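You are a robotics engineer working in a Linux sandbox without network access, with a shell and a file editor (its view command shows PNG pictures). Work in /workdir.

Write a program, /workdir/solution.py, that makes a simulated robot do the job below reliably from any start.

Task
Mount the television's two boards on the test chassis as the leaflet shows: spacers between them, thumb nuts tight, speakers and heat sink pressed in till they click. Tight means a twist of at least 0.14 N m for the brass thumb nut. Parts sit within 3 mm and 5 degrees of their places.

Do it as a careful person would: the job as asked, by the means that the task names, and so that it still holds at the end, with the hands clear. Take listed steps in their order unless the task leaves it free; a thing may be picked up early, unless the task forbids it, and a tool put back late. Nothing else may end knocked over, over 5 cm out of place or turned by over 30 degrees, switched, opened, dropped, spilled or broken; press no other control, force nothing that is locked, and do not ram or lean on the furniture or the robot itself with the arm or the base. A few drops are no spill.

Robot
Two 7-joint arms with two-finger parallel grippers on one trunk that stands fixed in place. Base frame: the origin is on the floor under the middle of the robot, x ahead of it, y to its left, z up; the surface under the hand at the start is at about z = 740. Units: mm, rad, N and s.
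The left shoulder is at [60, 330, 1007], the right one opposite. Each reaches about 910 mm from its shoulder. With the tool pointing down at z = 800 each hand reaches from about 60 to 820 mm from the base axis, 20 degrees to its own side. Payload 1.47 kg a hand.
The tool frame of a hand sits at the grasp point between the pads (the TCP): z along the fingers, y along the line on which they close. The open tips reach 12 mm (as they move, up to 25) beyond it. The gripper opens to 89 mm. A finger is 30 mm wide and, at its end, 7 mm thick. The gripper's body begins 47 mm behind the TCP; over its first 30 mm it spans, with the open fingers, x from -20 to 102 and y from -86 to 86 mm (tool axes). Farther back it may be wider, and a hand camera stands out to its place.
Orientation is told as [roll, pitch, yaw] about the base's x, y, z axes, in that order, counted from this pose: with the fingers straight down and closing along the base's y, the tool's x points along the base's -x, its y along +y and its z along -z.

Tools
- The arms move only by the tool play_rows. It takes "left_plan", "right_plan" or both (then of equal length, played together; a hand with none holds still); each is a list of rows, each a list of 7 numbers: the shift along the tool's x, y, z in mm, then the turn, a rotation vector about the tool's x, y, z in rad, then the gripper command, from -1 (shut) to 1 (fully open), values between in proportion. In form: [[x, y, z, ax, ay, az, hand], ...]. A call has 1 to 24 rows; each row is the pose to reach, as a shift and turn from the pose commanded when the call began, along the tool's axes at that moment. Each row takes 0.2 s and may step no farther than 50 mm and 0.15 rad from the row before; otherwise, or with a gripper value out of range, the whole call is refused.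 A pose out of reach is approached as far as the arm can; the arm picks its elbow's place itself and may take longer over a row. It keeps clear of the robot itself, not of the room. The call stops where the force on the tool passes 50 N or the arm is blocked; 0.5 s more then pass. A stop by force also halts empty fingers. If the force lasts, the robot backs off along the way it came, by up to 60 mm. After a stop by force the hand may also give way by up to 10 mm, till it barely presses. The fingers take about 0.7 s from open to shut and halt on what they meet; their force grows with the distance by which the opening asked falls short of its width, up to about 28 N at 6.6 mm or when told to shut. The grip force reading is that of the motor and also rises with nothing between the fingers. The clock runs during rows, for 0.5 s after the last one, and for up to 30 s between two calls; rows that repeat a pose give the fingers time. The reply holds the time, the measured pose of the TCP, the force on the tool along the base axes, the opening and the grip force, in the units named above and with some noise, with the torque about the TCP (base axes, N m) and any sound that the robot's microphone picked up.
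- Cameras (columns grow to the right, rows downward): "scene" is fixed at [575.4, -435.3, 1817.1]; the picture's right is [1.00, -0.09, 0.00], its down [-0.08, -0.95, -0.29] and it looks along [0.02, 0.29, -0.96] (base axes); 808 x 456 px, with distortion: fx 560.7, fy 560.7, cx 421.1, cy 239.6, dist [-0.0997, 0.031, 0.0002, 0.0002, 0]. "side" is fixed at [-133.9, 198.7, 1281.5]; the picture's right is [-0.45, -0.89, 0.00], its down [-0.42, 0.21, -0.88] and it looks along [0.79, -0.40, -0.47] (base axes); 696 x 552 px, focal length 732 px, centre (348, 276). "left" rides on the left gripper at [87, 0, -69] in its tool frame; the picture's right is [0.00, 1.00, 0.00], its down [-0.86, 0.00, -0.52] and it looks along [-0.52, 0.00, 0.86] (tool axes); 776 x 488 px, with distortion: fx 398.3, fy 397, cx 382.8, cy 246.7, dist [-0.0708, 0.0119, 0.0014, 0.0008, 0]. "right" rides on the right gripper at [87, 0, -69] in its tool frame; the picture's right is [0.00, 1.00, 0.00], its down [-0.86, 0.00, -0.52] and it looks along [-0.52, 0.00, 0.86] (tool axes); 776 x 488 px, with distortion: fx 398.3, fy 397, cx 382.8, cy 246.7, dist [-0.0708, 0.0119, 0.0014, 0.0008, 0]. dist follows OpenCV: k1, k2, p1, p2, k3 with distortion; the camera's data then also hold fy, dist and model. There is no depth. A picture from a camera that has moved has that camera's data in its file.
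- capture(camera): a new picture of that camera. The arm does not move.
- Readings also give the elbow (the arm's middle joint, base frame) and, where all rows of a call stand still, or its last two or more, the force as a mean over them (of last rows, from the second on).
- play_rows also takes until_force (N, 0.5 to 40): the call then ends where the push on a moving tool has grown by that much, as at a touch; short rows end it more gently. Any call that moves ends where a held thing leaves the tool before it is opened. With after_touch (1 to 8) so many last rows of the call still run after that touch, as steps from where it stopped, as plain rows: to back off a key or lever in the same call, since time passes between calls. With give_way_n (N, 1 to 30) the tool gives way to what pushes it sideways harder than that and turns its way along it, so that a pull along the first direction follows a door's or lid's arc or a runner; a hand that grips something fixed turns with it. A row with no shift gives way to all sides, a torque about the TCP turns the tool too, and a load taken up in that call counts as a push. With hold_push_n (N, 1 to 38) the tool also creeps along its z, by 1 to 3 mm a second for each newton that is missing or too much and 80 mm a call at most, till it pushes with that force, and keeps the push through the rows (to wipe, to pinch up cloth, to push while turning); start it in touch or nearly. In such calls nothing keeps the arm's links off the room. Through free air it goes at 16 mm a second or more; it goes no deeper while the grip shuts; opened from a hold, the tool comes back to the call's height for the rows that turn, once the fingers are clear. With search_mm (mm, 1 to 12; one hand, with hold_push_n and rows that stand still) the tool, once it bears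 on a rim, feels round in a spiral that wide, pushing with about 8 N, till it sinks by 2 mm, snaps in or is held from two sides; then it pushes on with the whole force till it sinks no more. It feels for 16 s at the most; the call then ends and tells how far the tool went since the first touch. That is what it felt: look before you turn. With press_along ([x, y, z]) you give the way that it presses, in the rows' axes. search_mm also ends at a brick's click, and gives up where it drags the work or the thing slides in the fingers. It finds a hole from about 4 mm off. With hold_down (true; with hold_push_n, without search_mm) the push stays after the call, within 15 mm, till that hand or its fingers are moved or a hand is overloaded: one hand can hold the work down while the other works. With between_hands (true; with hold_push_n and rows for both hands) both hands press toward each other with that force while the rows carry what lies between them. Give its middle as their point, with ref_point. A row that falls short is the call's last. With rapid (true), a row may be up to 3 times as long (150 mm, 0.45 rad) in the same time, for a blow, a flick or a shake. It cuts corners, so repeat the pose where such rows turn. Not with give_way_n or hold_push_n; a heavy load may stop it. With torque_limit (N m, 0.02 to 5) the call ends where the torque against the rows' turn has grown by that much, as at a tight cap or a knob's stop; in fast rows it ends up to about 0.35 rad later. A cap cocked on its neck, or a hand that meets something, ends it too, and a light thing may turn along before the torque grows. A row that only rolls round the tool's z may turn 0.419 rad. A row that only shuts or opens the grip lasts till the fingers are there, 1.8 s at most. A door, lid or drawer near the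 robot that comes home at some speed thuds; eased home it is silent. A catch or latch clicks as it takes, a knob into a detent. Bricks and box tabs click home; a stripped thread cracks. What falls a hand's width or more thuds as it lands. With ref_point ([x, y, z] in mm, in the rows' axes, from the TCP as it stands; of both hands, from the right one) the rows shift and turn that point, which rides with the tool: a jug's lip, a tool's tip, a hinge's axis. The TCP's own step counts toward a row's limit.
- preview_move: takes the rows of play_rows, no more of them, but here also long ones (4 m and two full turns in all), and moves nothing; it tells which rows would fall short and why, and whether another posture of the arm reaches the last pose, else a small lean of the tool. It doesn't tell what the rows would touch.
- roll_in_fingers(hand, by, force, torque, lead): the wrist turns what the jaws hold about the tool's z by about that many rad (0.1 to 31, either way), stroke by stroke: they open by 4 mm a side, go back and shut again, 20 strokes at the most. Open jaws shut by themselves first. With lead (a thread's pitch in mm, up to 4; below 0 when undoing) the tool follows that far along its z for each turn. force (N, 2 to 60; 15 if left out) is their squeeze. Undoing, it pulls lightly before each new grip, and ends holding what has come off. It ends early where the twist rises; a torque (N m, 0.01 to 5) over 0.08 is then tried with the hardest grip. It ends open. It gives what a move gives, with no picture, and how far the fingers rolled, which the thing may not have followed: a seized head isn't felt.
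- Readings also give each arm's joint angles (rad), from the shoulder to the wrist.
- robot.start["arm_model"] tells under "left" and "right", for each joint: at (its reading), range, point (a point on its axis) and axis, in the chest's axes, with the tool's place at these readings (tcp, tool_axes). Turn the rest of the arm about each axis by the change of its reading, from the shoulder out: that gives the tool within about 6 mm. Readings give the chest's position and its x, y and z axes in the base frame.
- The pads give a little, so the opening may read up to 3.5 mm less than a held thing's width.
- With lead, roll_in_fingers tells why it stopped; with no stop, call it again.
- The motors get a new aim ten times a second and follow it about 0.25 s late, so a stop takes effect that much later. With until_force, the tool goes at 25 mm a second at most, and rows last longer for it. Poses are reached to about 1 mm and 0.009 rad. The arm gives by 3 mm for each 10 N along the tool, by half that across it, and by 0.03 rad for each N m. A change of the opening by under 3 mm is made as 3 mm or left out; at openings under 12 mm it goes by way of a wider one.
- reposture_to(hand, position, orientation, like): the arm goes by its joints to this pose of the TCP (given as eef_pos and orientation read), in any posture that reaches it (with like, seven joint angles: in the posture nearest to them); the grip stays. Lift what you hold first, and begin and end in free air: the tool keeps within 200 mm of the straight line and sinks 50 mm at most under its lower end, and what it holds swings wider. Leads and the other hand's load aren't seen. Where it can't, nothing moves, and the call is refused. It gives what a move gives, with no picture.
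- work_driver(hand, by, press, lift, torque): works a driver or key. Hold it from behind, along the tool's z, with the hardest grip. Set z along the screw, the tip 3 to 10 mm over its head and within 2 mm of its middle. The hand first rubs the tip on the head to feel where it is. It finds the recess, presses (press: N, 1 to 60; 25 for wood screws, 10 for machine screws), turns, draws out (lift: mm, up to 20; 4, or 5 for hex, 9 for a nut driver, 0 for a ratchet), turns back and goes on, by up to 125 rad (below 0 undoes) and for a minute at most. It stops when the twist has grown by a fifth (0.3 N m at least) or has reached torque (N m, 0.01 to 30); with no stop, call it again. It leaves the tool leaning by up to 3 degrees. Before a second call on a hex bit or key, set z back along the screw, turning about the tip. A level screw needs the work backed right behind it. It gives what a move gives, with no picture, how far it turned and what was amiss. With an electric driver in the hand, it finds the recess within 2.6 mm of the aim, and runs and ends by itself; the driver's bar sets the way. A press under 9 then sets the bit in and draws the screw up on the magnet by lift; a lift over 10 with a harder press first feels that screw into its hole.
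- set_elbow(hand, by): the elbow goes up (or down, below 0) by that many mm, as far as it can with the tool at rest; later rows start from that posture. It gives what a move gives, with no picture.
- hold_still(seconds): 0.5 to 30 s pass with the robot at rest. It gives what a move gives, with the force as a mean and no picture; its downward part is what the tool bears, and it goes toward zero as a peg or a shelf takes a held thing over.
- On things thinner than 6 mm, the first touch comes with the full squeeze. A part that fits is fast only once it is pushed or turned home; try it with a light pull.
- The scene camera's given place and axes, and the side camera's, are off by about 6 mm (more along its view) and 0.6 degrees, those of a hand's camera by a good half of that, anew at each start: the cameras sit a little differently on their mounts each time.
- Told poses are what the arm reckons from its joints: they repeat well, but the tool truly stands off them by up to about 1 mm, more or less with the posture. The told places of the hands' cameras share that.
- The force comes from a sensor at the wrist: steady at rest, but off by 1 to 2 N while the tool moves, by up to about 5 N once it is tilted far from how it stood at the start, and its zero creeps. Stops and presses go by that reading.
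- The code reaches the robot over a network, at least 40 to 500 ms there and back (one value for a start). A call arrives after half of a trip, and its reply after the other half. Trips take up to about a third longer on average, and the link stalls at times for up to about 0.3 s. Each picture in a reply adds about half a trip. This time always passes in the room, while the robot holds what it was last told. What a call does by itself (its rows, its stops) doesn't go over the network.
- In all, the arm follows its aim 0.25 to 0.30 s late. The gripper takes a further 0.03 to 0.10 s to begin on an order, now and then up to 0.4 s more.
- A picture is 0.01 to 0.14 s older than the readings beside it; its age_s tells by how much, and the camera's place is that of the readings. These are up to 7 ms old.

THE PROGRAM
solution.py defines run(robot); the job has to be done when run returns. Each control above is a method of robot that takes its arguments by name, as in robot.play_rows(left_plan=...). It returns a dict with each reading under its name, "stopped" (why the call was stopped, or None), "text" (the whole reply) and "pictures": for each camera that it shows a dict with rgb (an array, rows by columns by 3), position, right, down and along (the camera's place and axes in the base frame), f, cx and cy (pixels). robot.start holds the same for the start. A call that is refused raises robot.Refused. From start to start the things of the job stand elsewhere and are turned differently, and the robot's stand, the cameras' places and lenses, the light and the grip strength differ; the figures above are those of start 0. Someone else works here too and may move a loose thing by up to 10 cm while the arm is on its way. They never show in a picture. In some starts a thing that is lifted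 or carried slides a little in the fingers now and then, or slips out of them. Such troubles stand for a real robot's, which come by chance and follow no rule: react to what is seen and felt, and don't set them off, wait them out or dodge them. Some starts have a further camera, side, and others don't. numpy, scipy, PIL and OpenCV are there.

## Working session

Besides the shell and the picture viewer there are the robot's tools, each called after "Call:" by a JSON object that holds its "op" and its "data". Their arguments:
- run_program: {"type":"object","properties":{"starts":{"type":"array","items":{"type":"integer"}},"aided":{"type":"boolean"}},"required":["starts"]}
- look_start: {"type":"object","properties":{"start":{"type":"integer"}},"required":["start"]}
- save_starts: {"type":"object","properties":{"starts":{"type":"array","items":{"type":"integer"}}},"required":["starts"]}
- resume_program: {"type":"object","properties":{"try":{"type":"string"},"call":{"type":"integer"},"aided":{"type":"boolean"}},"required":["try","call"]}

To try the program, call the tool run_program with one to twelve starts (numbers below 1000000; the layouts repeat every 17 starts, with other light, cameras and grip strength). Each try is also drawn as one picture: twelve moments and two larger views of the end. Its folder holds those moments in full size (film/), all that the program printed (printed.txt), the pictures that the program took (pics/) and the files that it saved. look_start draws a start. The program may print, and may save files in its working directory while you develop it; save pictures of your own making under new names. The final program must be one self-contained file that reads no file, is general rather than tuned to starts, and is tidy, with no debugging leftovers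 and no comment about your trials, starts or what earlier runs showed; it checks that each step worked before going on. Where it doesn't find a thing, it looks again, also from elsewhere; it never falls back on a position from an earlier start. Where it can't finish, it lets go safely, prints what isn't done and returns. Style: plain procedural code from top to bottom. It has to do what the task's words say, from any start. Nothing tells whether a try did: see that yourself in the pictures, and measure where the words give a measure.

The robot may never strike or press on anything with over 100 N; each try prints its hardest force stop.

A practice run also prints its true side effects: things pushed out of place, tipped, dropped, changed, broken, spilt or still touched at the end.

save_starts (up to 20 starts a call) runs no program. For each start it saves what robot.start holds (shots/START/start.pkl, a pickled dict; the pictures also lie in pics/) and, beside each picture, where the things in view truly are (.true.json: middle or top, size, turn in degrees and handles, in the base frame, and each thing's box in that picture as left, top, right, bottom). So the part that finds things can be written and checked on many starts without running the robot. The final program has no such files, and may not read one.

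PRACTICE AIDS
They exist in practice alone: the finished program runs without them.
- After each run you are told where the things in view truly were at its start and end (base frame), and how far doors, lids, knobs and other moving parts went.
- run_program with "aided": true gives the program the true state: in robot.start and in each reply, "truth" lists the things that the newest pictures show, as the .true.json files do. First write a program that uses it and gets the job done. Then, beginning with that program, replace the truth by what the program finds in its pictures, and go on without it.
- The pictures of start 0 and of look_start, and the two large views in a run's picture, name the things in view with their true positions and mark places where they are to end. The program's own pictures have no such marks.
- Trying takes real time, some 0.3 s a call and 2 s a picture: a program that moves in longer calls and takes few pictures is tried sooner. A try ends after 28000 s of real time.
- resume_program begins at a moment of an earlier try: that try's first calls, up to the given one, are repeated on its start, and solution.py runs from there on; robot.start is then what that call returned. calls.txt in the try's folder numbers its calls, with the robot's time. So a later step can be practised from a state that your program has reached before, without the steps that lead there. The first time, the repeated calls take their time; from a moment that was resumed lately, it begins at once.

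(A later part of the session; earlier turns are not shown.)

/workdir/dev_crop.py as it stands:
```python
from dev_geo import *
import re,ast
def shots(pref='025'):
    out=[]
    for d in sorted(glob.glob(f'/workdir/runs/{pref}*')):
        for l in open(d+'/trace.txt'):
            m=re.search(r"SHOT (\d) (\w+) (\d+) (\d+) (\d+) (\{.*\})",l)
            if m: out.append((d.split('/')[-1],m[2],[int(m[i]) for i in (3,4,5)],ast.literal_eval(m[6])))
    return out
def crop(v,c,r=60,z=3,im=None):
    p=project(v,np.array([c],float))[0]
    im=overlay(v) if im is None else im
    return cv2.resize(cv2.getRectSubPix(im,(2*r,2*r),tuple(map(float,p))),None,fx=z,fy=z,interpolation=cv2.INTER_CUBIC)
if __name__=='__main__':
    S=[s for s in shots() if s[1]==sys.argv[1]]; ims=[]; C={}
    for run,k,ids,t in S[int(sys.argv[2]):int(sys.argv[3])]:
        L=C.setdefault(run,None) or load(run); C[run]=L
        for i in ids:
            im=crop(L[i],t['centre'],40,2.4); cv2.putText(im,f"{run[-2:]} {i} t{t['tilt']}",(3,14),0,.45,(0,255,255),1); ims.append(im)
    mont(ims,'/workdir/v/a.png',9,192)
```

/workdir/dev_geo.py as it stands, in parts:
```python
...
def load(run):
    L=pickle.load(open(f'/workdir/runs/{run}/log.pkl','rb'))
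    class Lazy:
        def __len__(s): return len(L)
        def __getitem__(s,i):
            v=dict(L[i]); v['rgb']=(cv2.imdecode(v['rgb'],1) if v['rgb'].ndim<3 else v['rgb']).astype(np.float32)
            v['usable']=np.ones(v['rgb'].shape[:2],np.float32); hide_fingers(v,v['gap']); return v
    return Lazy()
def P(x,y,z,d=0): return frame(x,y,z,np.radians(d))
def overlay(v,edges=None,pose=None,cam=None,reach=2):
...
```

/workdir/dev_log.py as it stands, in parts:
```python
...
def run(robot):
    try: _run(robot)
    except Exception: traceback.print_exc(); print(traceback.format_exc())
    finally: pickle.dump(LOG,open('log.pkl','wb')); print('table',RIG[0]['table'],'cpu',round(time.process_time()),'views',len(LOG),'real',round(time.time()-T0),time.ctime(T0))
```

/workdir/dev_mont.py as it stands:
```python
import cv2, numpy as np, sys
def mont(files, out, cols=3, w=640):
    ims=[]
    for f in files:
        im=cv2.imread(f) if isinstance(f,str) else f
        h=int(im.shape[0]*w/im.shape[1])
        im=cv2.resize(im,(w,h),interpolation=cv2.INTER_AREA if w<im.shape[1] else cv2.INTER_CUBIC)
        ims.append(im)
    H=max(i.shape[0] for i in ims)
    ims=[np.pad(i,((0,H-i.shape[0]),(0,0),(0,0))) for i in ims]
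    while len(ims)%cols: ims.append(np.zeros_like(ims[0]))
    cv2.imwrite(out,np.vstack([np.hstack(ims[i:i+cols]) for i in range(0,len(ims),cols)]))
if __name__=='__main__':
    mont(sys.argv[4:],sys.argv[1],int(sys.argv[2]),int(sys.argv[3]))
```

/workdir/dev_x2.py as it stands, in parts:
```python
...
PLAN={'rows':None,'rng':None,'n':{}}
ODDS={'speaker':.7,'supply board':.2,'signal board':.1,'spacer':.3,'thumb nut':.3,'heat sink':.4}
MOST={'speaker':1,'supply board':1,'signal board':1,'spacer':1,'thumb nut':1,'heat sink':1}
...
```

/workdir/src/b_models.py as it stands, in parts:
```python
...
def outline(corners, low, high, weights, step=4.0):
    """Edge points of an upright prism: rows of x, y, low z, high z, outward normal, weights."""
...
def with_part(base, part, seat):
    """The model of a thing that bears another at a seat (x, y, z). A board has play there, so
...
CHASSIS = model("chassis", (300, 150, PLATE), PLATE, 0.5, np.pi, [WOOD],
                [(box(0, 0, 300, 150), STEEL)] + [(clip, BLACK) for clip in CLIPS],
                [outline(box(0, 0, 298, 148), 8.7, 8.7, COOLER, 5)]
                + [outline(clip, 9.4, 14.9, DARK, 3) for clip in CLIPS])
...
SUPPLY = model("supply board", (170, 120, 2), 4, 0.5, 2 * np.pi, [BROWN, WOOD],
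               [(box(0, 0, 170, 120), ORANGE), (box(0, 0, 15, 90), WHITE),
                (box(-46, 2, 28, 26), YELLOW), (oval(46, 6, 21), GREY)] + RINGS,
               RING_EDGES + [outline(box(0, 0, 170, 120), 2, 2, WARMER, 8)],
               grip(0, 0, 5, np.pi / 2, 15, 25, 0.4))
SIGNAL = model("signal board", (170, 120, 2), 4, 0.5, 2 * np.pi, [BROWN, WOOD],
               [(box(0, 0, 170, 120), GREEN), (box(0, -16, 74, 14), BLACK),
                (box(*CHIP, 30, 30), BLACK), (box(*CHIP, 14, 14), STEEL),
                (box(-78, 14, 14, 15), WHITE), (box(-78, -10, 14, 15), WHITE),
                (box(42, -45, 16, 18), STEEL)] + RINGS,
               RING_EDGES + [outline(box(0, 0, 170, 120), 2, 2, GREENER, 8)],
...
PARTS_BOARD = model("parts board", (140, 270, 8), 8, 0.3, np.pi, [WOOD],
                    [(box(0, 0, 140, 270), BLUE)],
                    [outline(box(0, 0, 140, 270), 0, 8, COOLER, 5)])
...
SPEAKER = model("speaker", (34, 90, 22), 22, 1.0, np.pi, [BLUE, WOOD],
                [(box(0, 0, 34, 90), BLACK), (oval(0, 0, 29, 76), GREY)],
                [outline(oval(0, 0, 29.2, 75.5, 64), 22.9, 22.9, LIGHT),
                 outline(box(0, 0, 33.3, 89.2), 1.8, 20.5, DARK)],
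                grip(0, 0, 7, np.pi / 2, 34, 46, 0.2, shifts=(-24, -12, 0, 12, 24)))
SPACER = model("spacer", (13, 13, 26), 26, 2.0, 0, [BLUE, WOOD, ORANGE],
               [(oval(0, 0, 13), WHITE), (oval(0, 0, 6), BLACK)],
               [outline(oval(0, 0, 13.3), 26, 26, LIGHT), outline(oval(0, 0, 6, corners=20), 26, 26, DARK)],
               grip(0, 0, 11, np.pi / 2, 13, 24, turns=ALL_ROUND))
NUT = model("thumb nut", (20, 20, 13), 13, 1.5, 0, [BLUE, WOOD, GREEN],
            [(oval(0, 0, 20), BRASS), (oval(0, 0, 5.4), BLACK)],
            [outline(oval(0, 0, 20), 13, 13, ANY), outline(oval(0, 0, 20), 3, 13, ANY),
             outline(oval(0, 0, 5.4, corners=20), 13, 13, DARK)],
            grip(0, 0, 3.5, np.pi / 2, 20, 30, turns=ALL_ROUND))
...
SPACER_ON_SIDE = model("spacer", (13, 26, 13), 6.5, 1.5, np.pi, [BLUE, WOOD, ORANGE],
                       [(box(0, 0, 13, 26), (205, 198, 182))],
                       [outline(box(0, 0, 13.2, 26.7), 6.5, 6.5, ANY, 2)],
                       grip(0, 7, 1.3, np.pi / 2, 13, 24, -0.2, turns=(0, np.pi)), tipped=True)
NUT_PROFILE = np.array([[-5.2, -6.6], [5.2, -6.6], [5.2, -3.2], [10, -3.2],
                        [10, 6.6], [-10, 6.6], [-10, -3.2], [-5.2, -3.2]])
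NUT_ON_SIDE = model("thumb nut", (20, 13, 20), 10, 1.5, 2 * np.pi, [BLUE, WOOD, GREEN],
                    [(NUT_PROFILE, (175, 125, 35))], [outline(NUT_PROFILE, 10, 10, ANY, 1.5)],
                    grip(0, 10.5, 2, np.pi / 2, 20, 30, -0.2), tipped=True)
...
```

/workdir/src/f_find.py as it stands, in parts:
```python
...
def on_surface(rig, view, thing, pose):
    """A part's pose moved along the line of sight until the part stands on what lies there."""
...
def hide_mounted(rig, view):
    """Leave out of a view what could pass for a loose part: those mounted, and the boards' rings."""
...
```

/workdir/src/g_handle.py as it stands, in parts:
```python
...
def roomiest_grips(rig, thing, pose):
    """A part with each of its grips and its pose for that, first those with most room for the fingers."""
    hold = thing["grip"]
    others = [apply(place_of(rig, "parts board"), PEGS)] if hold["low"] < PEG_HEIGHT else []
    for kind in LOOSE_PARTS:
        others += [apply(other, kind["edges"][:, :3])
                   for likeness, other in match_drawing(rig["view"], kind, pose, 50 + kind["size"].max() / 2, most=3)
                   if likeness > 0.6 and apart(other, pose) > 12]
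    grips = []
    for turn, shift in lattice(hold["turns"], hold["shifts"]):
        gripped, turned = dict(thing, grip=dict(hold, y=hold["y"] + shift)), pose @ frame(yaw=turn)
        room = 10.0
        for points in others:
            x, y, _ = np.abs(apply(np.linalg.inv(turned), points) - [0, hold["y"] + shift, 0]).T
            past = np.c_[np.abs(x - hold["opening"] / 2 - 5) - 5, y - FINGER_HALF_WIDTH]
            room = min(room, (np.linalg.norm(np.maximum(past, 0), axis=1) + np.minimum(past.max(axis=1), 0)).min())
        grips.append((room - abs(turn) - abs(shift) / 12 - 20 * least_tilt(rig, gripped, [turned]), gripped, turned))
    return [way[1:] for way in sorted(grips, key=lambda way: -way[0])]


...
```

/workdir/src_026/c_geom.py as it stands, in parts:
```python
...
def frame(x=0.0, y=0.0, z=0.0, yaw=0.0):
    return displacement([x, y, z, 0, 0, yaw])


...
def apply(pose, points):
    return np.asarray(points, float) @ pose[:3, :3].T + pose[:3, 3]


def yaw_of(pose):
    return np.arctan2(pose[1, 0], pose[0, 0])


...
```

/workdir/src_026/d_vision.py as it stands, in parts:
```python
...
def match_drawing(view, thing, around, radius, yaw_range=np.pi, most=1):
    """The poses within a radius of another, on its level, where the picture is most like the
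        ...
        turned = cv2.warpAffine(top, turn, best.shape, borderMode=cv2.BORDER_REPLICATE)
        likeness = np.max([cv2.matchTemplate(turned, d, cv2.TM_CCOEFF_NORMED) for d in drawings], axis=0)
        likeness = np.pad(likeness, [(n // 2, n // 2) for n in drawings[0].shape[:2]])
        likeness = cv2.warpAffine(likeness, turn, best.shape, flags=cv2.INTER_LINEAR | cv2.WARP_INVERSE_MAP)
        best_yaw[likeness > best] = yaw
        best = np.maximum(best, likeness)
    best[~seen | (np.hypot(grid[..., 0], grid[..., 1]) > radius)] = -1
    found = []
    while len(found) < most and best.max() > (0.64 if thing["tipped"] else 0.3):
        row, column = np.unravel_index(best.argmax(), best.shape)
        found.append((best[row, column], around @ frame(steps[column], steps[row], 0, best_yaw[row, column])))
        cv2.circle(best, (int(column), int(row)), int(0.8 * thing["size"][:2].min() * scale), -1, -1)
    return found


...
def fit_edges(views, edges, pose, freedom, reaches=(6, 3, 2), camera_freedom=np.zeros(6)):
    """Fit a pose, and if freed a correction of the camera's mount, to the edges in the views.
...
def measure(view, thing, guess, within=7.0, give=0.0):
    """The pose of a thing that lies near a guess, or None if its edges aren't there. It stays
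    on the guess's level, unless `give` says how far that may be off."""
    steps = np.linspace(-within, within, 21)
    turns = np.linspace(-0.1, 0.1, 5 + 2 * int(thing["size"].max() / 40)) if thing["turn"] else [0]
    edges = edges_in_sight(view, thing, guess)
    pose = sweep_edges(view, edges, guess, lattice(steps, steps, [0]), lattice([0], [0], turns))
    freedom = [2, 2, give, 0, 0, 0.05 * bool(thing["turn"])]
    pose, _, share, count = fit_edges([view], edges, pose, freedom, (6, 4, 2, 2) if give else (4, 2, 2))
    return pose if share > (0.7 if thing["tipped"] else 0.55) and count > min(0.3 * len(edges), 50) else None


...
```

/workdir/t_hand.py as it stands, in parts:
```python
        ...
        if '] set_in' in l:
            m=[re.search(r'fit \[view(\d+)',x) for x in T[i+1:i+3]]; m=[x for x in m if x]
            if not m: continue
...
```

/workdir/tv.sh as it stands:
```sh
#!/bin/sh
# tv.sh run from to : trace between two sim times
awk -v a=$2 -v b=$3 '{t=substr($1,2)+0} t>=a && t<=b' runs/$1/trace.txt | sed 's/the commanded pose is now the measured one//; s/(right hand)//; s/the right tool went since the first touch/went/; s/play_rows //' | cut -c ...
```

View /workdir/v/a.png

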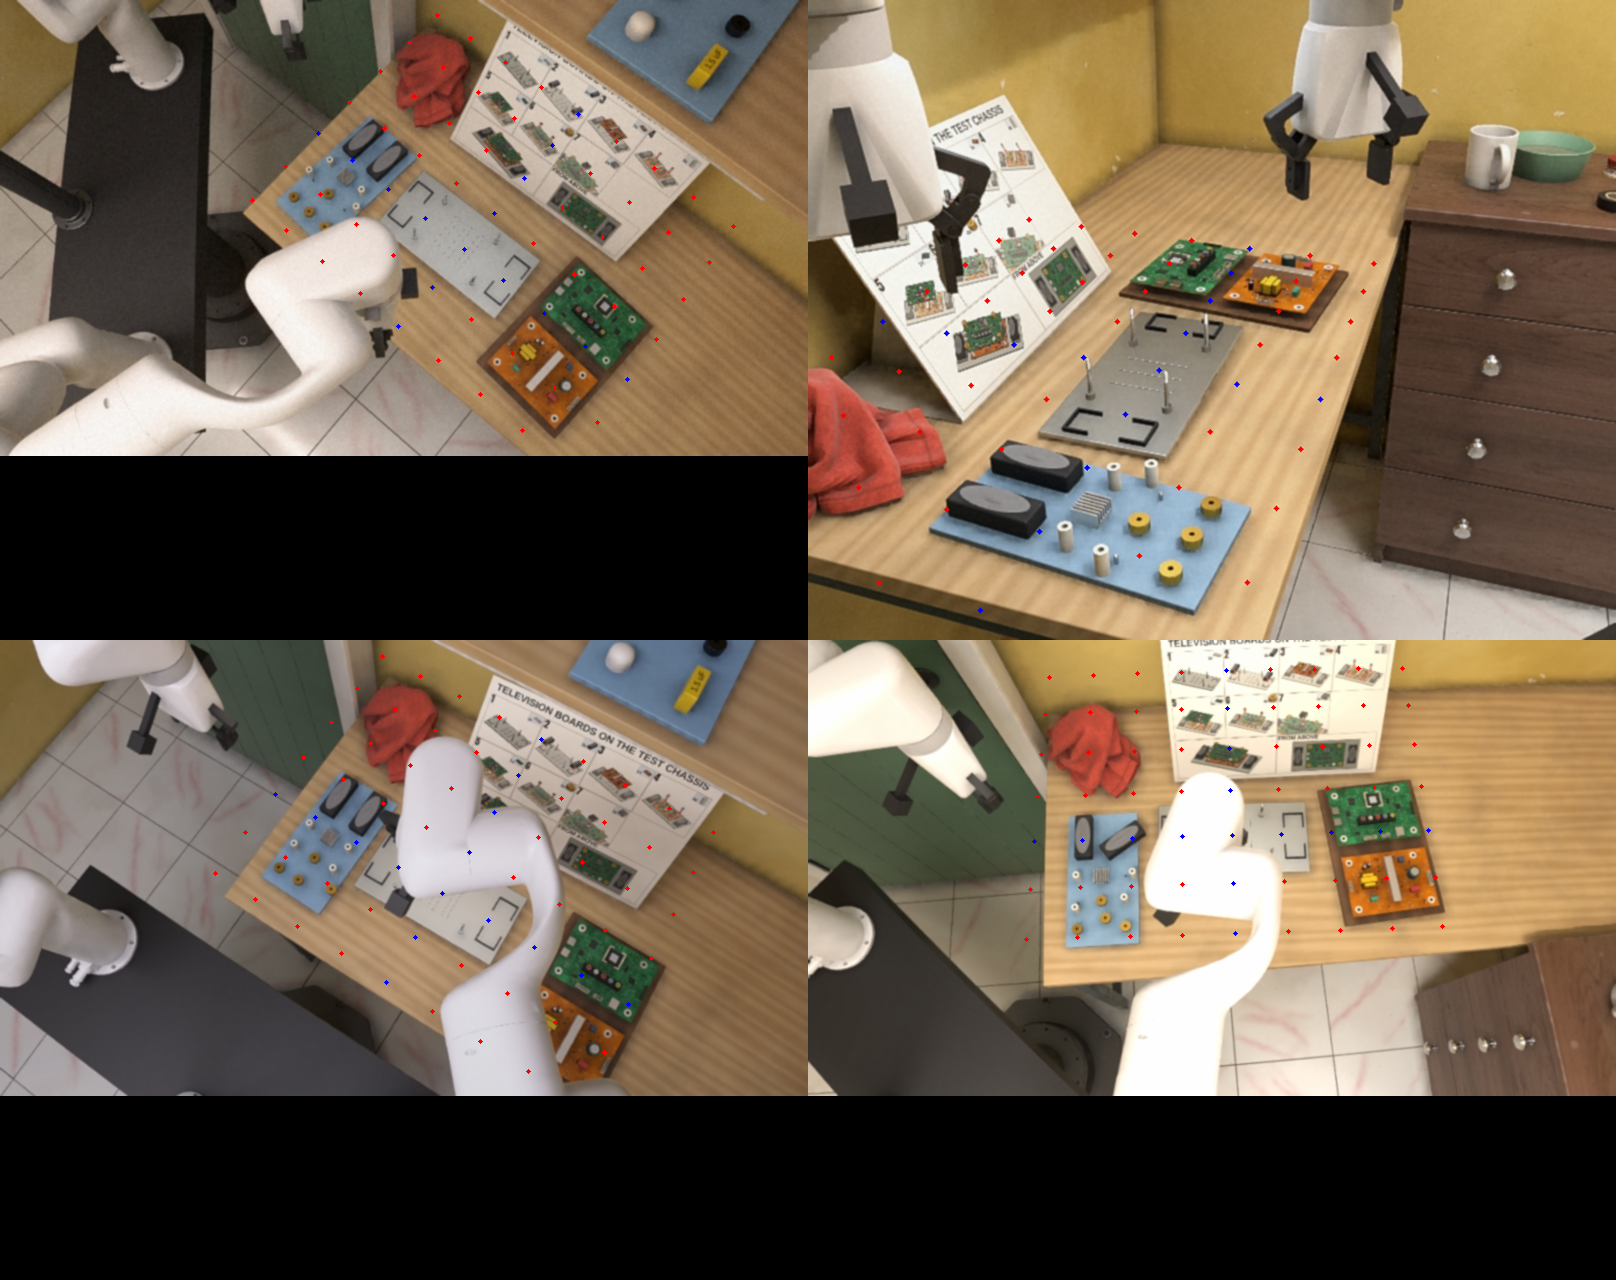

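```bash
cd /workdir && cat > dev_rig.py <<'E'
from dev_crop import *
KIND={'speaker':SPEAKER,'supply board':SUPPLY,'spacer':SPACER,'signal board':SIGNAL,'thumb nut':NUT}
def pose_of(s):
    return P(*[float(x) for x in s.replace('d','').split()])
def rigs(run):
    """view index -> rig with the bases as they were known then"""
    out={}; ch=pb=rest=None; model=CHASSIS
    for l in open(f'/workdir/runs/{run}/trace.txt'):
        m=re.search(r'measure view\d+ chassis <.*> -> <(.*)>',l)
        if m: ch=pose_of(m[1])
        m=re.search(r'find  parts board .* -> <(.*)>',l)
        if m: pb=pose_of(m[1])
        m=re.search(r'mount  (.*?)(\+0)? \[.* chassis \[(.*?)\].*-> None',l)
        if m: model=with_part(model,KIND[m[1]],tuple(float(x) for x in m[3].split()))
        m=re.search(r'view(\d+)',l)
        if m and pb is not None and int(m[1]) not in out:
            z=ch[2,3]
            out[int(m[1])]=dict(table=z,bases={'chassis':(model,ch),'parts board':(PARTS_BOARD,frame(*pb[:2,3],z,yaw_of(pb)))})
    return out
E
cat > t.py <<'E'
from dev_rig import *
src=open('src/d_vision.py').read().replace('(0.64 if thing["tipped"] else 0.3)','0.3').replace('(0.7 if thing["tipped"] else 0.55)','0.55'); exec(src)
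ims=[]
def test(run,ids,forms,c):
    L=load(run); R=rigs(run)
    for j in ids:
        if j not in R: continue
        v=L[j]; rig=R[j]; hide_mounted(rig,v)
        t=v['tool']; spot=frame(*(t[:2,3]+t[:2,2]*150),rig['table']+8)
        for form in forms:
            for k,(lk,g) in enumerate(match_drawing(v,form,spot,130,most=12)):
                g=on_surface(rig,v,form,g); m=measure(v,form,g)
                if m is None: continue
                sh,n=fit_edges([v],form['edges'],m,[.1,.1,0,0,0,0],(2,))[2:]
                true=np.linalg.norm(m[:2,3]-c[:2])<10
                if sh>0.72 or true:
                    print(run[-2:],j,form['name'],form['tipped'],'TRUE ' if true else 'false',k,f'lk {lk:.2f} sh {sh:.2f} n {n}',m[:3,3].round())
                    if not true and sh>.8 and len(ims)<24: ims.append(crop(v,apply(m,[0,0,8]),40,2.5,overlay(v,form['edges'],m)))
test('027_start51',range(49,66,2),[SPACER_ON_SIDE],(553,-33))
test('026_start50',range(49,66,2),[SPACER_ON_SIDE],(645,-183))
test('027_start62',range(78,100,2),[NUT_ON_SIDE],(626,-107))
mont(ims,'/workdir/v/a.png',8,200)
E
time python3 t.py
```

```text
51 49 spacer True TRUE  9 lk 0.54 sh 0.97 n 37 [554. -35. 741.]
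51 51 spacer True TRUE  9 lk 0.54 sh 1.00 n 38 [554. -35. 741.]
51 61 spacer True false 3 lk 0.58 sh 0.86 n 25 [ 730. -128.  750.]
62 78 thumb nut True false 0 lk 0.60 sh 0.73 n 30 [673. -91. 787.]
62 80 thumb nut True TRUE  0 lk 0.64 sh 0.61 n 25 [ 630. -106.  787.]
62 80 thumb nut True false 1 lk 0.60 sh 0.78 n 32 [598. -34. 787.]
62 80 thumb nut True false 2 lk 0.59 sh 0.80 n 33 [675. -96. 787.]
62 80 thumb nut True false 3 lk 0.55 sh 0.78 n 32 [ 604. -110.  787.]
62 80 thumb nut True false 10 lk 0.49 sh 0.90 n 37 [584. -92. 787.]
62 84 thumb nut True false 1 lk 0.51 sh 0.89 n 16 [ 593. -117.  787.]
62 84 thumb nut True false 2 lk 0.51 sh 0.87 n 20 [578. -92. 787.]
62 84 thumb nut True false 3 lk 0.50 sh 0.83 n 20 [576. -89. 787.]
62 84 thumb nut True false 4 lk 0.50 sh 0.73 n 16 [575. -85. 787.]
62 84 thumb nut True false 5 lk 0.50 sh 0.85 n 23 [552. -68. 787.]
62 86 thumb nut True false 0 lk 0.60 sh 0.76 n 31 [622. -16. 787.]
62 86 thumb nut True false 1 lk 0.60 sh 0.78 n 32 [675. -90. 787.]
62 86 thumb nut True false 2 lk 0.59 sh 0.76 n 31 [597. -29. 787.]
62 90 thumb nut True false 6 lk 0.50 sh 0.76 n 28 [677. -27. 787.]
62 92 thumb nut True false 0 lk 0.59 sh 0.74 n 14 [ 491. -124.  740.]
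real	1m10.252s
user	1m11.532s
sys	0m0.912s
```

View /workdir/v/a.png

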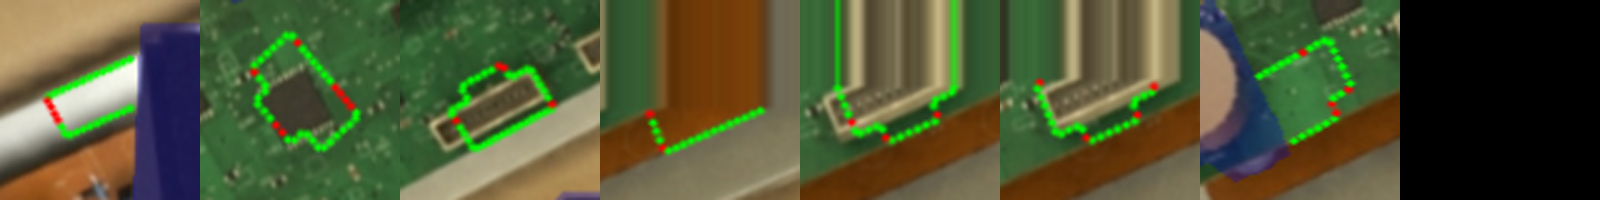

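```bash
cd /workdir && cat > t.py <<'E'
from dev_rig import *
src=open('src/d_vision.py').read().replace('(0.64 if thing["tipped"] else 0.3)','0.3').replace('(0.7 if thing["tipped"] else 0.55)','0.4'); exec(src)
S=shots(); C={}
N2=dict(NUT_ON_SIDE,edges=outline(NUT_PROFILE,10,10,(0.4,0,-1),1.5))
for run,k,ids,t in S:
    if not 60<t['tilt']<120: continue
    forms={'spacer':[SPACER_ON_SIDE],'nut':[NUT_ON_SIDE,N2]}.get(k)
    if not forms: continue
    L=C.get(run) or load(run); C={run:L}
    c=t['centre']; out=[]
    for i in ids[:2]:
        v=L[i]
        for form in forms:
            r=match_drawing(v,form,P(c[0],c[1],c[2]-form['size'][2]/2),15)
            if not r: out.append('none'); continue
            m=measure(v,form,r[0][1])
            out.append(f"{r[0][0]:.2f}/"+('None' if m is None else f"{fit_edges([v],form['edges'],m,[.1,.1,0,0,0,0],(2,))[3]/len(form['edges']):.2f}"))
        out.append('|')
    print(run[-2:],k,c[2],t['tilt'],*out)
for run,ids in [('027_start62',range(78,100,2))]:
    L=load(run); R=rigs(run)
    for j in ids:
        if j not in R: continue
        v=L[j]; rig=R[j]; hide_mounted(rig,v)
        t=v['tool']; spot=frame(*(t[:2,3]+t[:2,2]*150),rig['table']+8)
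        for k,(lk,g) in enumerate(match_drawing(v,N2,spot,130,most=12)):
            m=measure(v,N2,on_surface(rig,v,N2,g))
            if m is None: continue
            n=fit_edges([v],N2['edges'],m,[.1,.1,0,0,0,0],(2,))[3]/len(N2['edges'])
            if n>.55: print(j,k,round(float(lk),2),round(n,2),m[:3,3].round())
E
python3 t.py
```

```text
17 spacer 754.0 90 0.82/0.92 | 0.81/0.95 |
17 nut 757.0 90 0.89/0.90 0.89/0.83 | 0.89/0.93 0.89/0.93 |
17 spacer 746.0 90 0.77/0.92 | 0.77/0.82 |
17 nut 768.0 90 0.40/0.66 0.40/None | 0.35/0.56 0.35/0.59 |
17 spacer 746.0 90 0.72/0.74 | 0.73/1.00 |
17 nut 757.0 90 0.84/0.90 0.84/0.85 | 0.82/0.85 0.82/0.88 |
18 spacer 754.0 90 0.84/0.97 | 0.82/1.00 |
18 nut 757.0 90 0.90/0.88 0.90/0.83 | 0.90/0.85 0.90/0.93 |
18 spacer 746.0 90 0.74/0.76 | 0.77/1.00 |
18 spacer 746.0 90 0.79/0.97 | 0.77/0.97 |
19 spacer 754.0 90 0.85/1.00 | 0.83/1.00 |
19 nut 757.0 90 0.90/0.95 0.90/0.90 | 0.89/0.93 0.89/0.98 |
19 spacer 746.0 90 0.76/1.00 | 0.73/1.00 |
19 spacer 754.0 90 0.81/1.00 | 0.80/1.00 |
19 spacer 746.0 90 0.77/0.95 | 0.78/1.00 |
19 nut 757.0 90 0.92/0.90 0.92/0.95 | 0.91/0.93 0.91/0.95 |
20 spacer 754.0 90 0.84/0.92 | 0.82/1.00 |
20 nut 757.0 90 0.88/0.95 0.88/0.95 | 0.88/0.95 0.88/0.98 |
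20 spacer 746.0 90 0.79/0.92 | 0.78/1.00 |
20 spacer 754.0 90 0.79/1.00 | 0.79/1.00 |
20 spacer 746.0 90 0.69/0.71 | 0.69/0.87 |
21 spacer 754.0 90 0.83/0.92 | 0.81/0.97 |
21 nut 757.0 90 none none | none none |
21 spacer 746.0 90 0.79/0.79 | 0.76/0.87 |
21 nut 757.0 90 0.88/0.98 0.88/1.00 | 0.85/0.93 0.85/1.00 |
21 spacer 746.0 90 0.65/0.92 | 0.63/0.97 |
21 nut 757.0 90 0.91/0.88 0.91/0.93 | 0.88/0.78 0.88/0.88 |
23 spacer 754.0 90 0.81/0.97 | 0.80/0.97 |
23 nut 757.0 90 0.87/0.88 0.87/0.78 | 0.90/1.00 0.90/1.00 |
23 spacer 746.0 90 0.78/0.82 | 0.79/0.95 |
23 nut 757.0 90 0.85/0.98 0.85/0.98 | 0.85/0.98 0.85/0.93 |
78 2 0.58 0.61 [620. -18. 787.]
80 0 0.64 0.56 [ 624. -105.  787.]
80 1 0.6 0.61 [597. -35. 787.]
80 10 0.49 0.56 [585. -93. 787.]
86 0 0.6 0.71 [622. -16. 787.]
```

```bash
cd /workdir && ./tv.sh 026_start50 700 730 200 | grep -v "fit \|measure " | tail -8; ls runs/026_start50/film; tail -5 runs/026_start50/calls.txt; python3 - <<'E'
from dev_geo import *
L=load('026_start50'); n=len(L); print(L[n-1]['tool'][:3,3])
f=sorted(glob.glob('runs/026_start50/film/*'))
mont([overlay(L[n-1]),overlay(L[n-2])]+[cv2.imread(x) for x in f[-2:]],'v/a.png',2,700)
E
```

```text
[701.4 1011]   match_drawing view86 spacer <480.0 210.0 759.2 0.0d> 130 -> [[0.3587387 <527.0 163.0 759.2 0.0d>] [0.31597322 <537.0 111.5 759.2 0.0d>] [0.31591204 <417.0 295.0 759.2 0.0d>] [0.30862164
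[710.6 1021]   match_drawing view87 spacer <350.0 -700.0 759.2 0.0d> 130 -> [[0.68957853 <284.0 -592.5 759.2 0.0d>] [0.46930823 <263.0 -697.5 759.2 0.0d>] [0.38401195 <364.0 -623.5 759.2 0.0d>] [0.372
[719.0 1028]       miss 24 <329.0 170.9 928.5 61.8d> [ 0.3 -1.4  0.9] [ 5.3 -3.  -4.3] [0.6, 0.206, 0.499, 2.035, -0.155, 0.634, 0.105]
[719.9 1031]   match_drawing view88 spacer <350.0 210.0 759.2 0.0d> 130 -> [[0.3561475 <315.0 295.5 759.2 0.0d>] [0.33367938 <235.0 268.5 759.2 0.0d>] [0.3080907 <372.0 216.0 759.2 0.0d>] [0.30331814 
[724.8 1036]       cmd {} [437.7, 284.2, 928.4] [0.2, -1.4, -0.4] 24.7 ['stops so far: 1, the hardest at 50 N', 'stopped in row 6 : the force on the tool passed its limit at 50 N (the readings are fro
[725.8 1037]       cmd {} [438.0, 284.1, 940.8] [0.7, 0.2, 0.0] 24.7 ['stops so far: 1, the hardest at 50 N']
00_0s.png
01_27s.png
02_64s.png
03_91s.png
04_123s.png
05_157s.png
06_210s.png
07_289s.png
08_369s.png
09_460s.png
10_606s.png
11_732s.png
333 720.0 s capture
334 724.8 s play_rows
335 725.8 s play_rows
336 730.7 s play_rows
337 731.6 s play_rows
[328.32 170.44 928.24]
```

View /workdir/v/a.png

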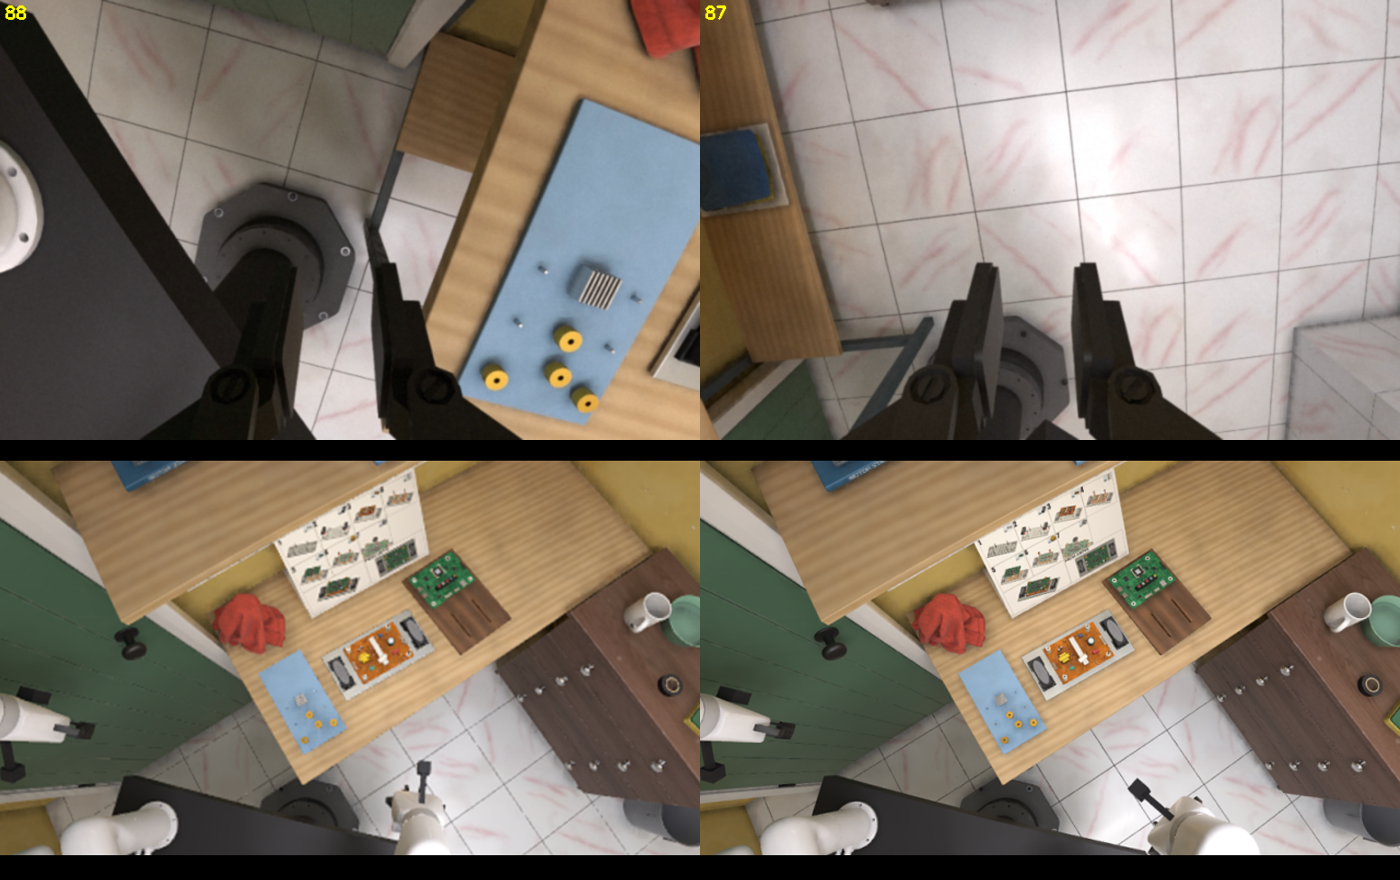

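```bash
cd /workdir && ls && wc -l src/*.py && cat build.sh && cat src/a_head.py src/b_*.py
```

```text
__pycache__
build.sh
dev_ba.py
dev_ba2.py
dev_ba3.py
dev_chgeo.py
dev_crop.py
dev_ev.py
dev_ev2.py
dev_geo.py
dev_layout.py
dev_lint.py
dev_log.py
dev_mont.py
dev_p.py
dev_rig.py
dev_run1.py
dev_t1.py
dev_t2.py
dev_t3.py
dev_t4.py
dev_util.py
dev_x1.py
dev_x2.py
devlib.py
pics
runs
shots
solution.py
src
src_022
src_023
src_024
src_026
start0
t.py
t_hand.py
tv.sh
v
   11 src/a_head.py
  153 src/b_models.py
   41 src/c_geom.py
  236 src/d_vision.py
  166 src/e_motion.py
  134 src/f_find.py
  296 src/g_handle.py
  128 src/h_job.py
 1165 total
#!/bin/sh
cat src/[a-z]_*.py "$@" > solution.py && (cd /tmp && python3 -c "import runpy; runpy.run_path('/workdir/solution.py'); print('built')")
"""Mount the television's two boards on the test chassis, in the order of the leaflet.

Lengths are in mm, angles in rad. A pose is a 4 x 4 matrix in the base frame. A thing's own
frame has its origin in the middle of its underside; on the chassis, the boards and their rest,
x runs along the chassis and y toward the two studs that stand closer together.
"""
import cv2
import numpy as np
from scipy.optimize import least_squares
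from scipy.spatial.transform import Rotation

# ---------------------------------------------------------------- what the things look like

WOOD, BLUE, BROWN = (190, 155, 110), (120, 155, 185), (105, 72, 50)
STEEL, BLACK, GREY, WHITE = (190, 190, 185), (38, 38, 38), (120, 120, 120), (232, 228, 218)
ORANGE, GREEN, BRASS, YELLOW = (205, 110, 30), (45, 125, 70), (205, 160, 55), (220, 180, 50)

# Weights of red, green and blue that make the inside of an outline brighter than the outside.
LIGHT, DARK = (0.33, 0.33, 0.33), (-0.33, -0.33, -0.33)
REDDER, BLUER, GREENER = (1, 0, 0), (0, 0, 1), (-1, 1, 0)
COOLER, WARMER = (-0.8, 0, 1), (0.8, 0, -1)
ANY = (0, 0, 0)

STUDS = [(-72, -47), (-72, 47), (58, 47), (72, -47)]
SEATS = [(-122, 0), (122, 0)]
CHIP = (4, 28)
PEGS = [(x, y, 0) for x in (-46, 46) for y in (-50, 0, 50)]

# Heights above the underside of the chassis, of the signal board and of the boards' rest.
PLATE, CLIP_RIM, COLLAR, SPACER_FOOT, SPACER_TOP = 9, 15, 17, 19, 45
NUT_FOOT, THREAD_TOP, STUD_TIP = 47, 52, 62
CHIP_TOP, BRACKET_RIM = 4, 8
RIB_TOP = 20
PEG_HEIGHT = 9
ON_REST = (0, 73, RIB_TOP)


def box(x, y, width, depth):
    return np.array([[-1, -1], [1, -1], [1, 1], [-1, 1]]) * [width / 2, depth / 2] + [x, y]


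def oval(x, y, width, depth=None, corners=32):
    angles = np.arange(corners) * 2 * np.pi / corners
    return np.c_[x + width / 2 * np.cos(angles), y + (depth or width) / 2 * np.sin(angles)]


def outline(corners, low, high, weights, step=4.0):
    """Edge points of an upright prism: rows of x, y, low z, high z, outward normal, weights."""
    rows = []
    for a, b in zip(corners, np.roll(corners, -1, axis=0)):
        length = np.linalg.norm(b - a)
        count = max(1, int(length / step))
        normal = np.array([b[1] - a[1], a[0] - b[0]]) / length
        rows += [[*(a + (b - a) * (i + 0.5) / count), low, high, *normal, *weights]
                 for i in range(count)]
    return np.array(rows)


def clip_corners(x, way):
    half = np.array([[20.5, 18.4], [20.5, 48.6], [-20.5, 48.6], [-20.5, 18.4],
                     [-18, 18.4], [-18, 46], [18, 46], [18, 18.4]])
    return half * way + [x, 0]


def grip(x, y, low, side, width, opening, tilt=0.0, turns=(0,), shifts=(0,)):
    """Where a thing is gripped: the place, the height of the fingertips above its underside, the
    bearing of the hand's camera, its width there, the opening to come with, the least tilt, and
    the turns and the shifts along y that do as well."""
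    return dict(x=x, y=y, low=low, side=side, width=width, opening=opening, tilt=tilt,
                turns=turns, shifts=shifts)


def model(name, size, level, scale, turn, ground, paint, edges, hold=None, tipped=False):
    """A thing: its size, the height and pixels per mm of its drawing, the turn after which it
    looks the same (0 if it is round), what it may lie on, its drawing, its edges and its grip."""
    return dict(name=name, size=np.array(size, float), level=level, scale=scale, turn=turn,
                ground=ground, paint=paint, edges=np.vstack(edges), grip=hold, tipped=tipped, parts=[])


def is_large(thing):
    return thing["size"][0] > 100


def with_part(base, part, seat):
    """The model of a thing that bears another at a seat (x, y, z). A board has play there, so
    its edges don't count toward those of the whole."""
    covered = np.all(np.abs(base["edges"][:, :2] - seat[:2]) < part["size"][:2] / 2 + 4, axis=1)
    paint = [(corners + seat[:2], colour) for corners, colour in part["paint"]]
    whole = dict(base, edges=base["edges"][~covered], paint=base["paint"] + paint,
                 parts=base["parts"] + [(part, seat)])
    if is_large(part):
        return dict(whole, level=seat[2] + part["level"], turn=part["turn"])
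    return dict(whole, edges=np.vstack([whole["edges"], part["edges"] + np.r_[seat, seat[2], np.zeros(5)]]))


CLIPS = [clip_corners(x, way) for x, _ in SEATS for way in (1, -1)]
CHASSIS = model("chassis", (300, 150, PLATE), PLATE, 0.5, np.pi, [WOOD],
                [(box(0, 0, 300, 150), STEEL)] + [(clip, BLACK) for clip in CLIPS],
                [outline(box(0, 0, 298, 148), 8.7, 8.7, COOLER, 5)]
                + [outline(clip, 9.4, 14.9, DARK, 3) for clip in CLIPS])

RINGS = [(oval(x, y, 14), WHITE) for x, y in STUDS] + [(oval(x, y, 6), BLACK) for x, y in STUDS]
RING_EDGES = [outline(oval(x, y, 14), 2, 2, BLUER) for x, y in STUDS]
SUPPLY = model("supply board", (170, 120, 2), 4, 0.5, 2 * np.pi, [BROWN, WOOD],
               [(box(0, 0, 170, 120), ORANGE), (box(0, 0, 15, 90), WHITE),
                (box(-46, 2, 28, 26), YELLOW), (oval(46, 6, 21), GREY)] + RINGS,
               RING_EDGES + [outline(box(0, 0, 170, 120), 2, 2, WARMER, 8)],
               grip(0, 0, 5, np.pi / 2, 15, 25, 0.4))
SIGNAL = model("signal board", (170, 120, 2), 4, 0.5, 2 * np.pi, [BROWN, WOOD],
               [(box(0, 0, 170, 120), GREEN), (box(0, -16, 74, 14), BLACK),
                (box(*CHIP, 30, 30), BLACK), (box(*CHIP, 14, 14), STEEL),
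                (box(-78, 14, 14, 15), WHITE), (box(-78, -10, 14, 15), WHITE),
                (box(42, -45, 16, 18), STEEL)] + RINGS,
               RING_EDGES + [outline(box(0, 0, 170, 120), 2, 2, GREENER, 8)],
               grip(-10, -16, 5, 0, 14, 25, 0.4))
RIBS = [box(x, y, 9.2, 89) for x in (-40, 40) for y in (-73.2, 73.2)]
REST = model("board rest", (200, 290, 8), 8, 0.5, np.pi, [WOOD],
             [(box(0, 0, 200, 290), BROWN)],
             [outline(box(0, 0, 200, 290), 0, 7.2, DARK, 5)] + [outline(rib, 19.2, 19.2, ANY, 8) for rib in RIBS],
             grip(-40, -88, 11, np.pi / 2, 10, 30, 0.2))
PARTS_BOARD = model("parts board", (140, 270, 8), 8, 0.3, np.pi, [WOOD],
                    [(box(0, 0, 140, 270), BLUE)],
                    [outline(box(0, 0, 140, 270), 0, 8, COOLER, 5)])

ALL_ROUND = np.linspace(-1.6, 1.6, 9)
SPEAKER = model("speaker", (34, 90, 22), 22, 1.0, np.pi, [BLUE, WOOD],
                [(box(0, 0, 34, 90), BLACK), (oval(0, 0, 29, 76), GREY)],
                [outline(oval(0, 0, 29.2, 75.5, 64), 22.9, 22.9, LIGHT),
                 outline(box(0, 0, 33.3, 89.2), 1.8, 20.5, DARK)],
                grip(0, 0, 7, np.pi / 2, 34, 46, 0.2, shifts=(-24, -12, 0, 12, 24)))
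SPACER = model("spacer", (13, 13, 26), 26, 2.0, 0, [BLUE, WOOD, ORANGE],
               [(oval(0, 0, 13), WHITE), (oval(0, 0, 6), BLACK)],
               [outline(oval(0, 0, 13.3), 26, 26, LIGHT), outline(oval(0, 0, 6, corners=20), 26, 26, DARK)],
               grip(0, 0, 11, np.pi / 2, 13, 24, turns=ALL_ROUND))
NUT = model("thumb nut", (20, 20, 13), 13, 1.5, 0, [BLUE, WOOD, GREEN],
            [(oval(0, 0, 20), BRASS), (oval(0, 0, 5.4), BLACK)],
            [outline(oval(0, 0, 20), 13, 13, ANY), outline(oval(0, 0, 20), 3, 13, ANY),
             outline(oval(0, 0, 5.4, corners=20), 13, 13, DARK)],
            grip(0, 0, 3.5, np.pi / 2, 20, 30, turns=ALL_ROUND))
FINS = [box(x, 0, 1.9, 28) for x in np.linspace(-13.05, 13.05, 7)]
HEAT_SINK = model("heat sink", (28, 28, 16), 16, 2.0, np.pi, [BLUE, WOOD, GREEN],
                  [(box(0, 0, 28, 28), (70, 70, 68))] + [(fin, STEEL) for fin in FINS],
                  [outline(fin, 16, 16, REDDER, 7) for fin in FINS] + [outline(box(0, 0, 28, 28), 0, 16, ANY, 2)],
                  grip(0, 0, 6, np.pi / 2, 28, 38))

# A round part on its side has its top toward y. It is gripped with the tool tilted back and with its
# foot standing out past the fingers, so that tilting the tool the other way sets it on that foot.
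SPACER_ON_SIDE = model("spacer", (13, 26, 13), 6.5, 1.5, np.pi, [BLUE, WOOD, ORANGE],
                       [(box(0, 0, 13, 26), (205, 198, 182))],
                       [outline(box(0, 0, 13.2, 26.7), 6.5, 6.5, ANY, 2)],
                       grip(0, 7, 1.3, np.pi / 2, 13, 24, -0.2, turns=(0, np.pi)), tipped=True)
NUT_PROFILE = np.array([[-5.2, -6.6], [5.2, -6.6], [5.2, -3.2], [10, -3.2],
                        [10, 6.6], [-10, 6.6], [-10, -3.2], [-5.2, -3.2]])
NUT_ON_SIDE = model("thumb nut", (20, 13, 20), 10, 1.5, 2 * np.pi, [BLUE, WOOD, GREEN],
                    [(NUT_PROFILE, (175, 125, 35))], [outline(NUT_PROFILE, 10, 10, ANY, 1.5)],
                    grip(0, 10.5, 2, np.pi / 2, 20, 30, -0.2), tipped=True)
NUT_ON_HEAD = model("thumb nut", (20, 20, 13), 13, 1.5, 0, NUT["ground"], NUT["paint"],
                    [outline(oval(0, 0, 20), 9.8, 9.8, ANY), outline(oval(0, 0, 20), 0, 9.8, ANY),
                     outline(oval(0, 0, 5.4, corners=20), 13, 13, DARK)],
                    grip(0, 0, 2, np.pi / 2, 20, 30), tipped=True)
SPEAKER_ON_SIDE = model("speaker", (22, 90, 34), 34, 1.0, np.pi, [BLUE, WOOD, STEEL],
                        [(box(0, 0, 22, 90), BLACK)], [outline(box(0, 0, 21.6, 89.2), 1.8, 32.5, DARK)],
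                        grip(0, 0, 19, np.pi / 2, 22, 32, 0.3, shifts=(-12, 0, 12)), tipped=True)
LOOSE_PARTS = [SPEAKER, SPACER, NUT, HEAT_SINK, SPEAKER_ON_SIDE, SPACER_ON_SIDE, NUT_ON_SIDE]
```

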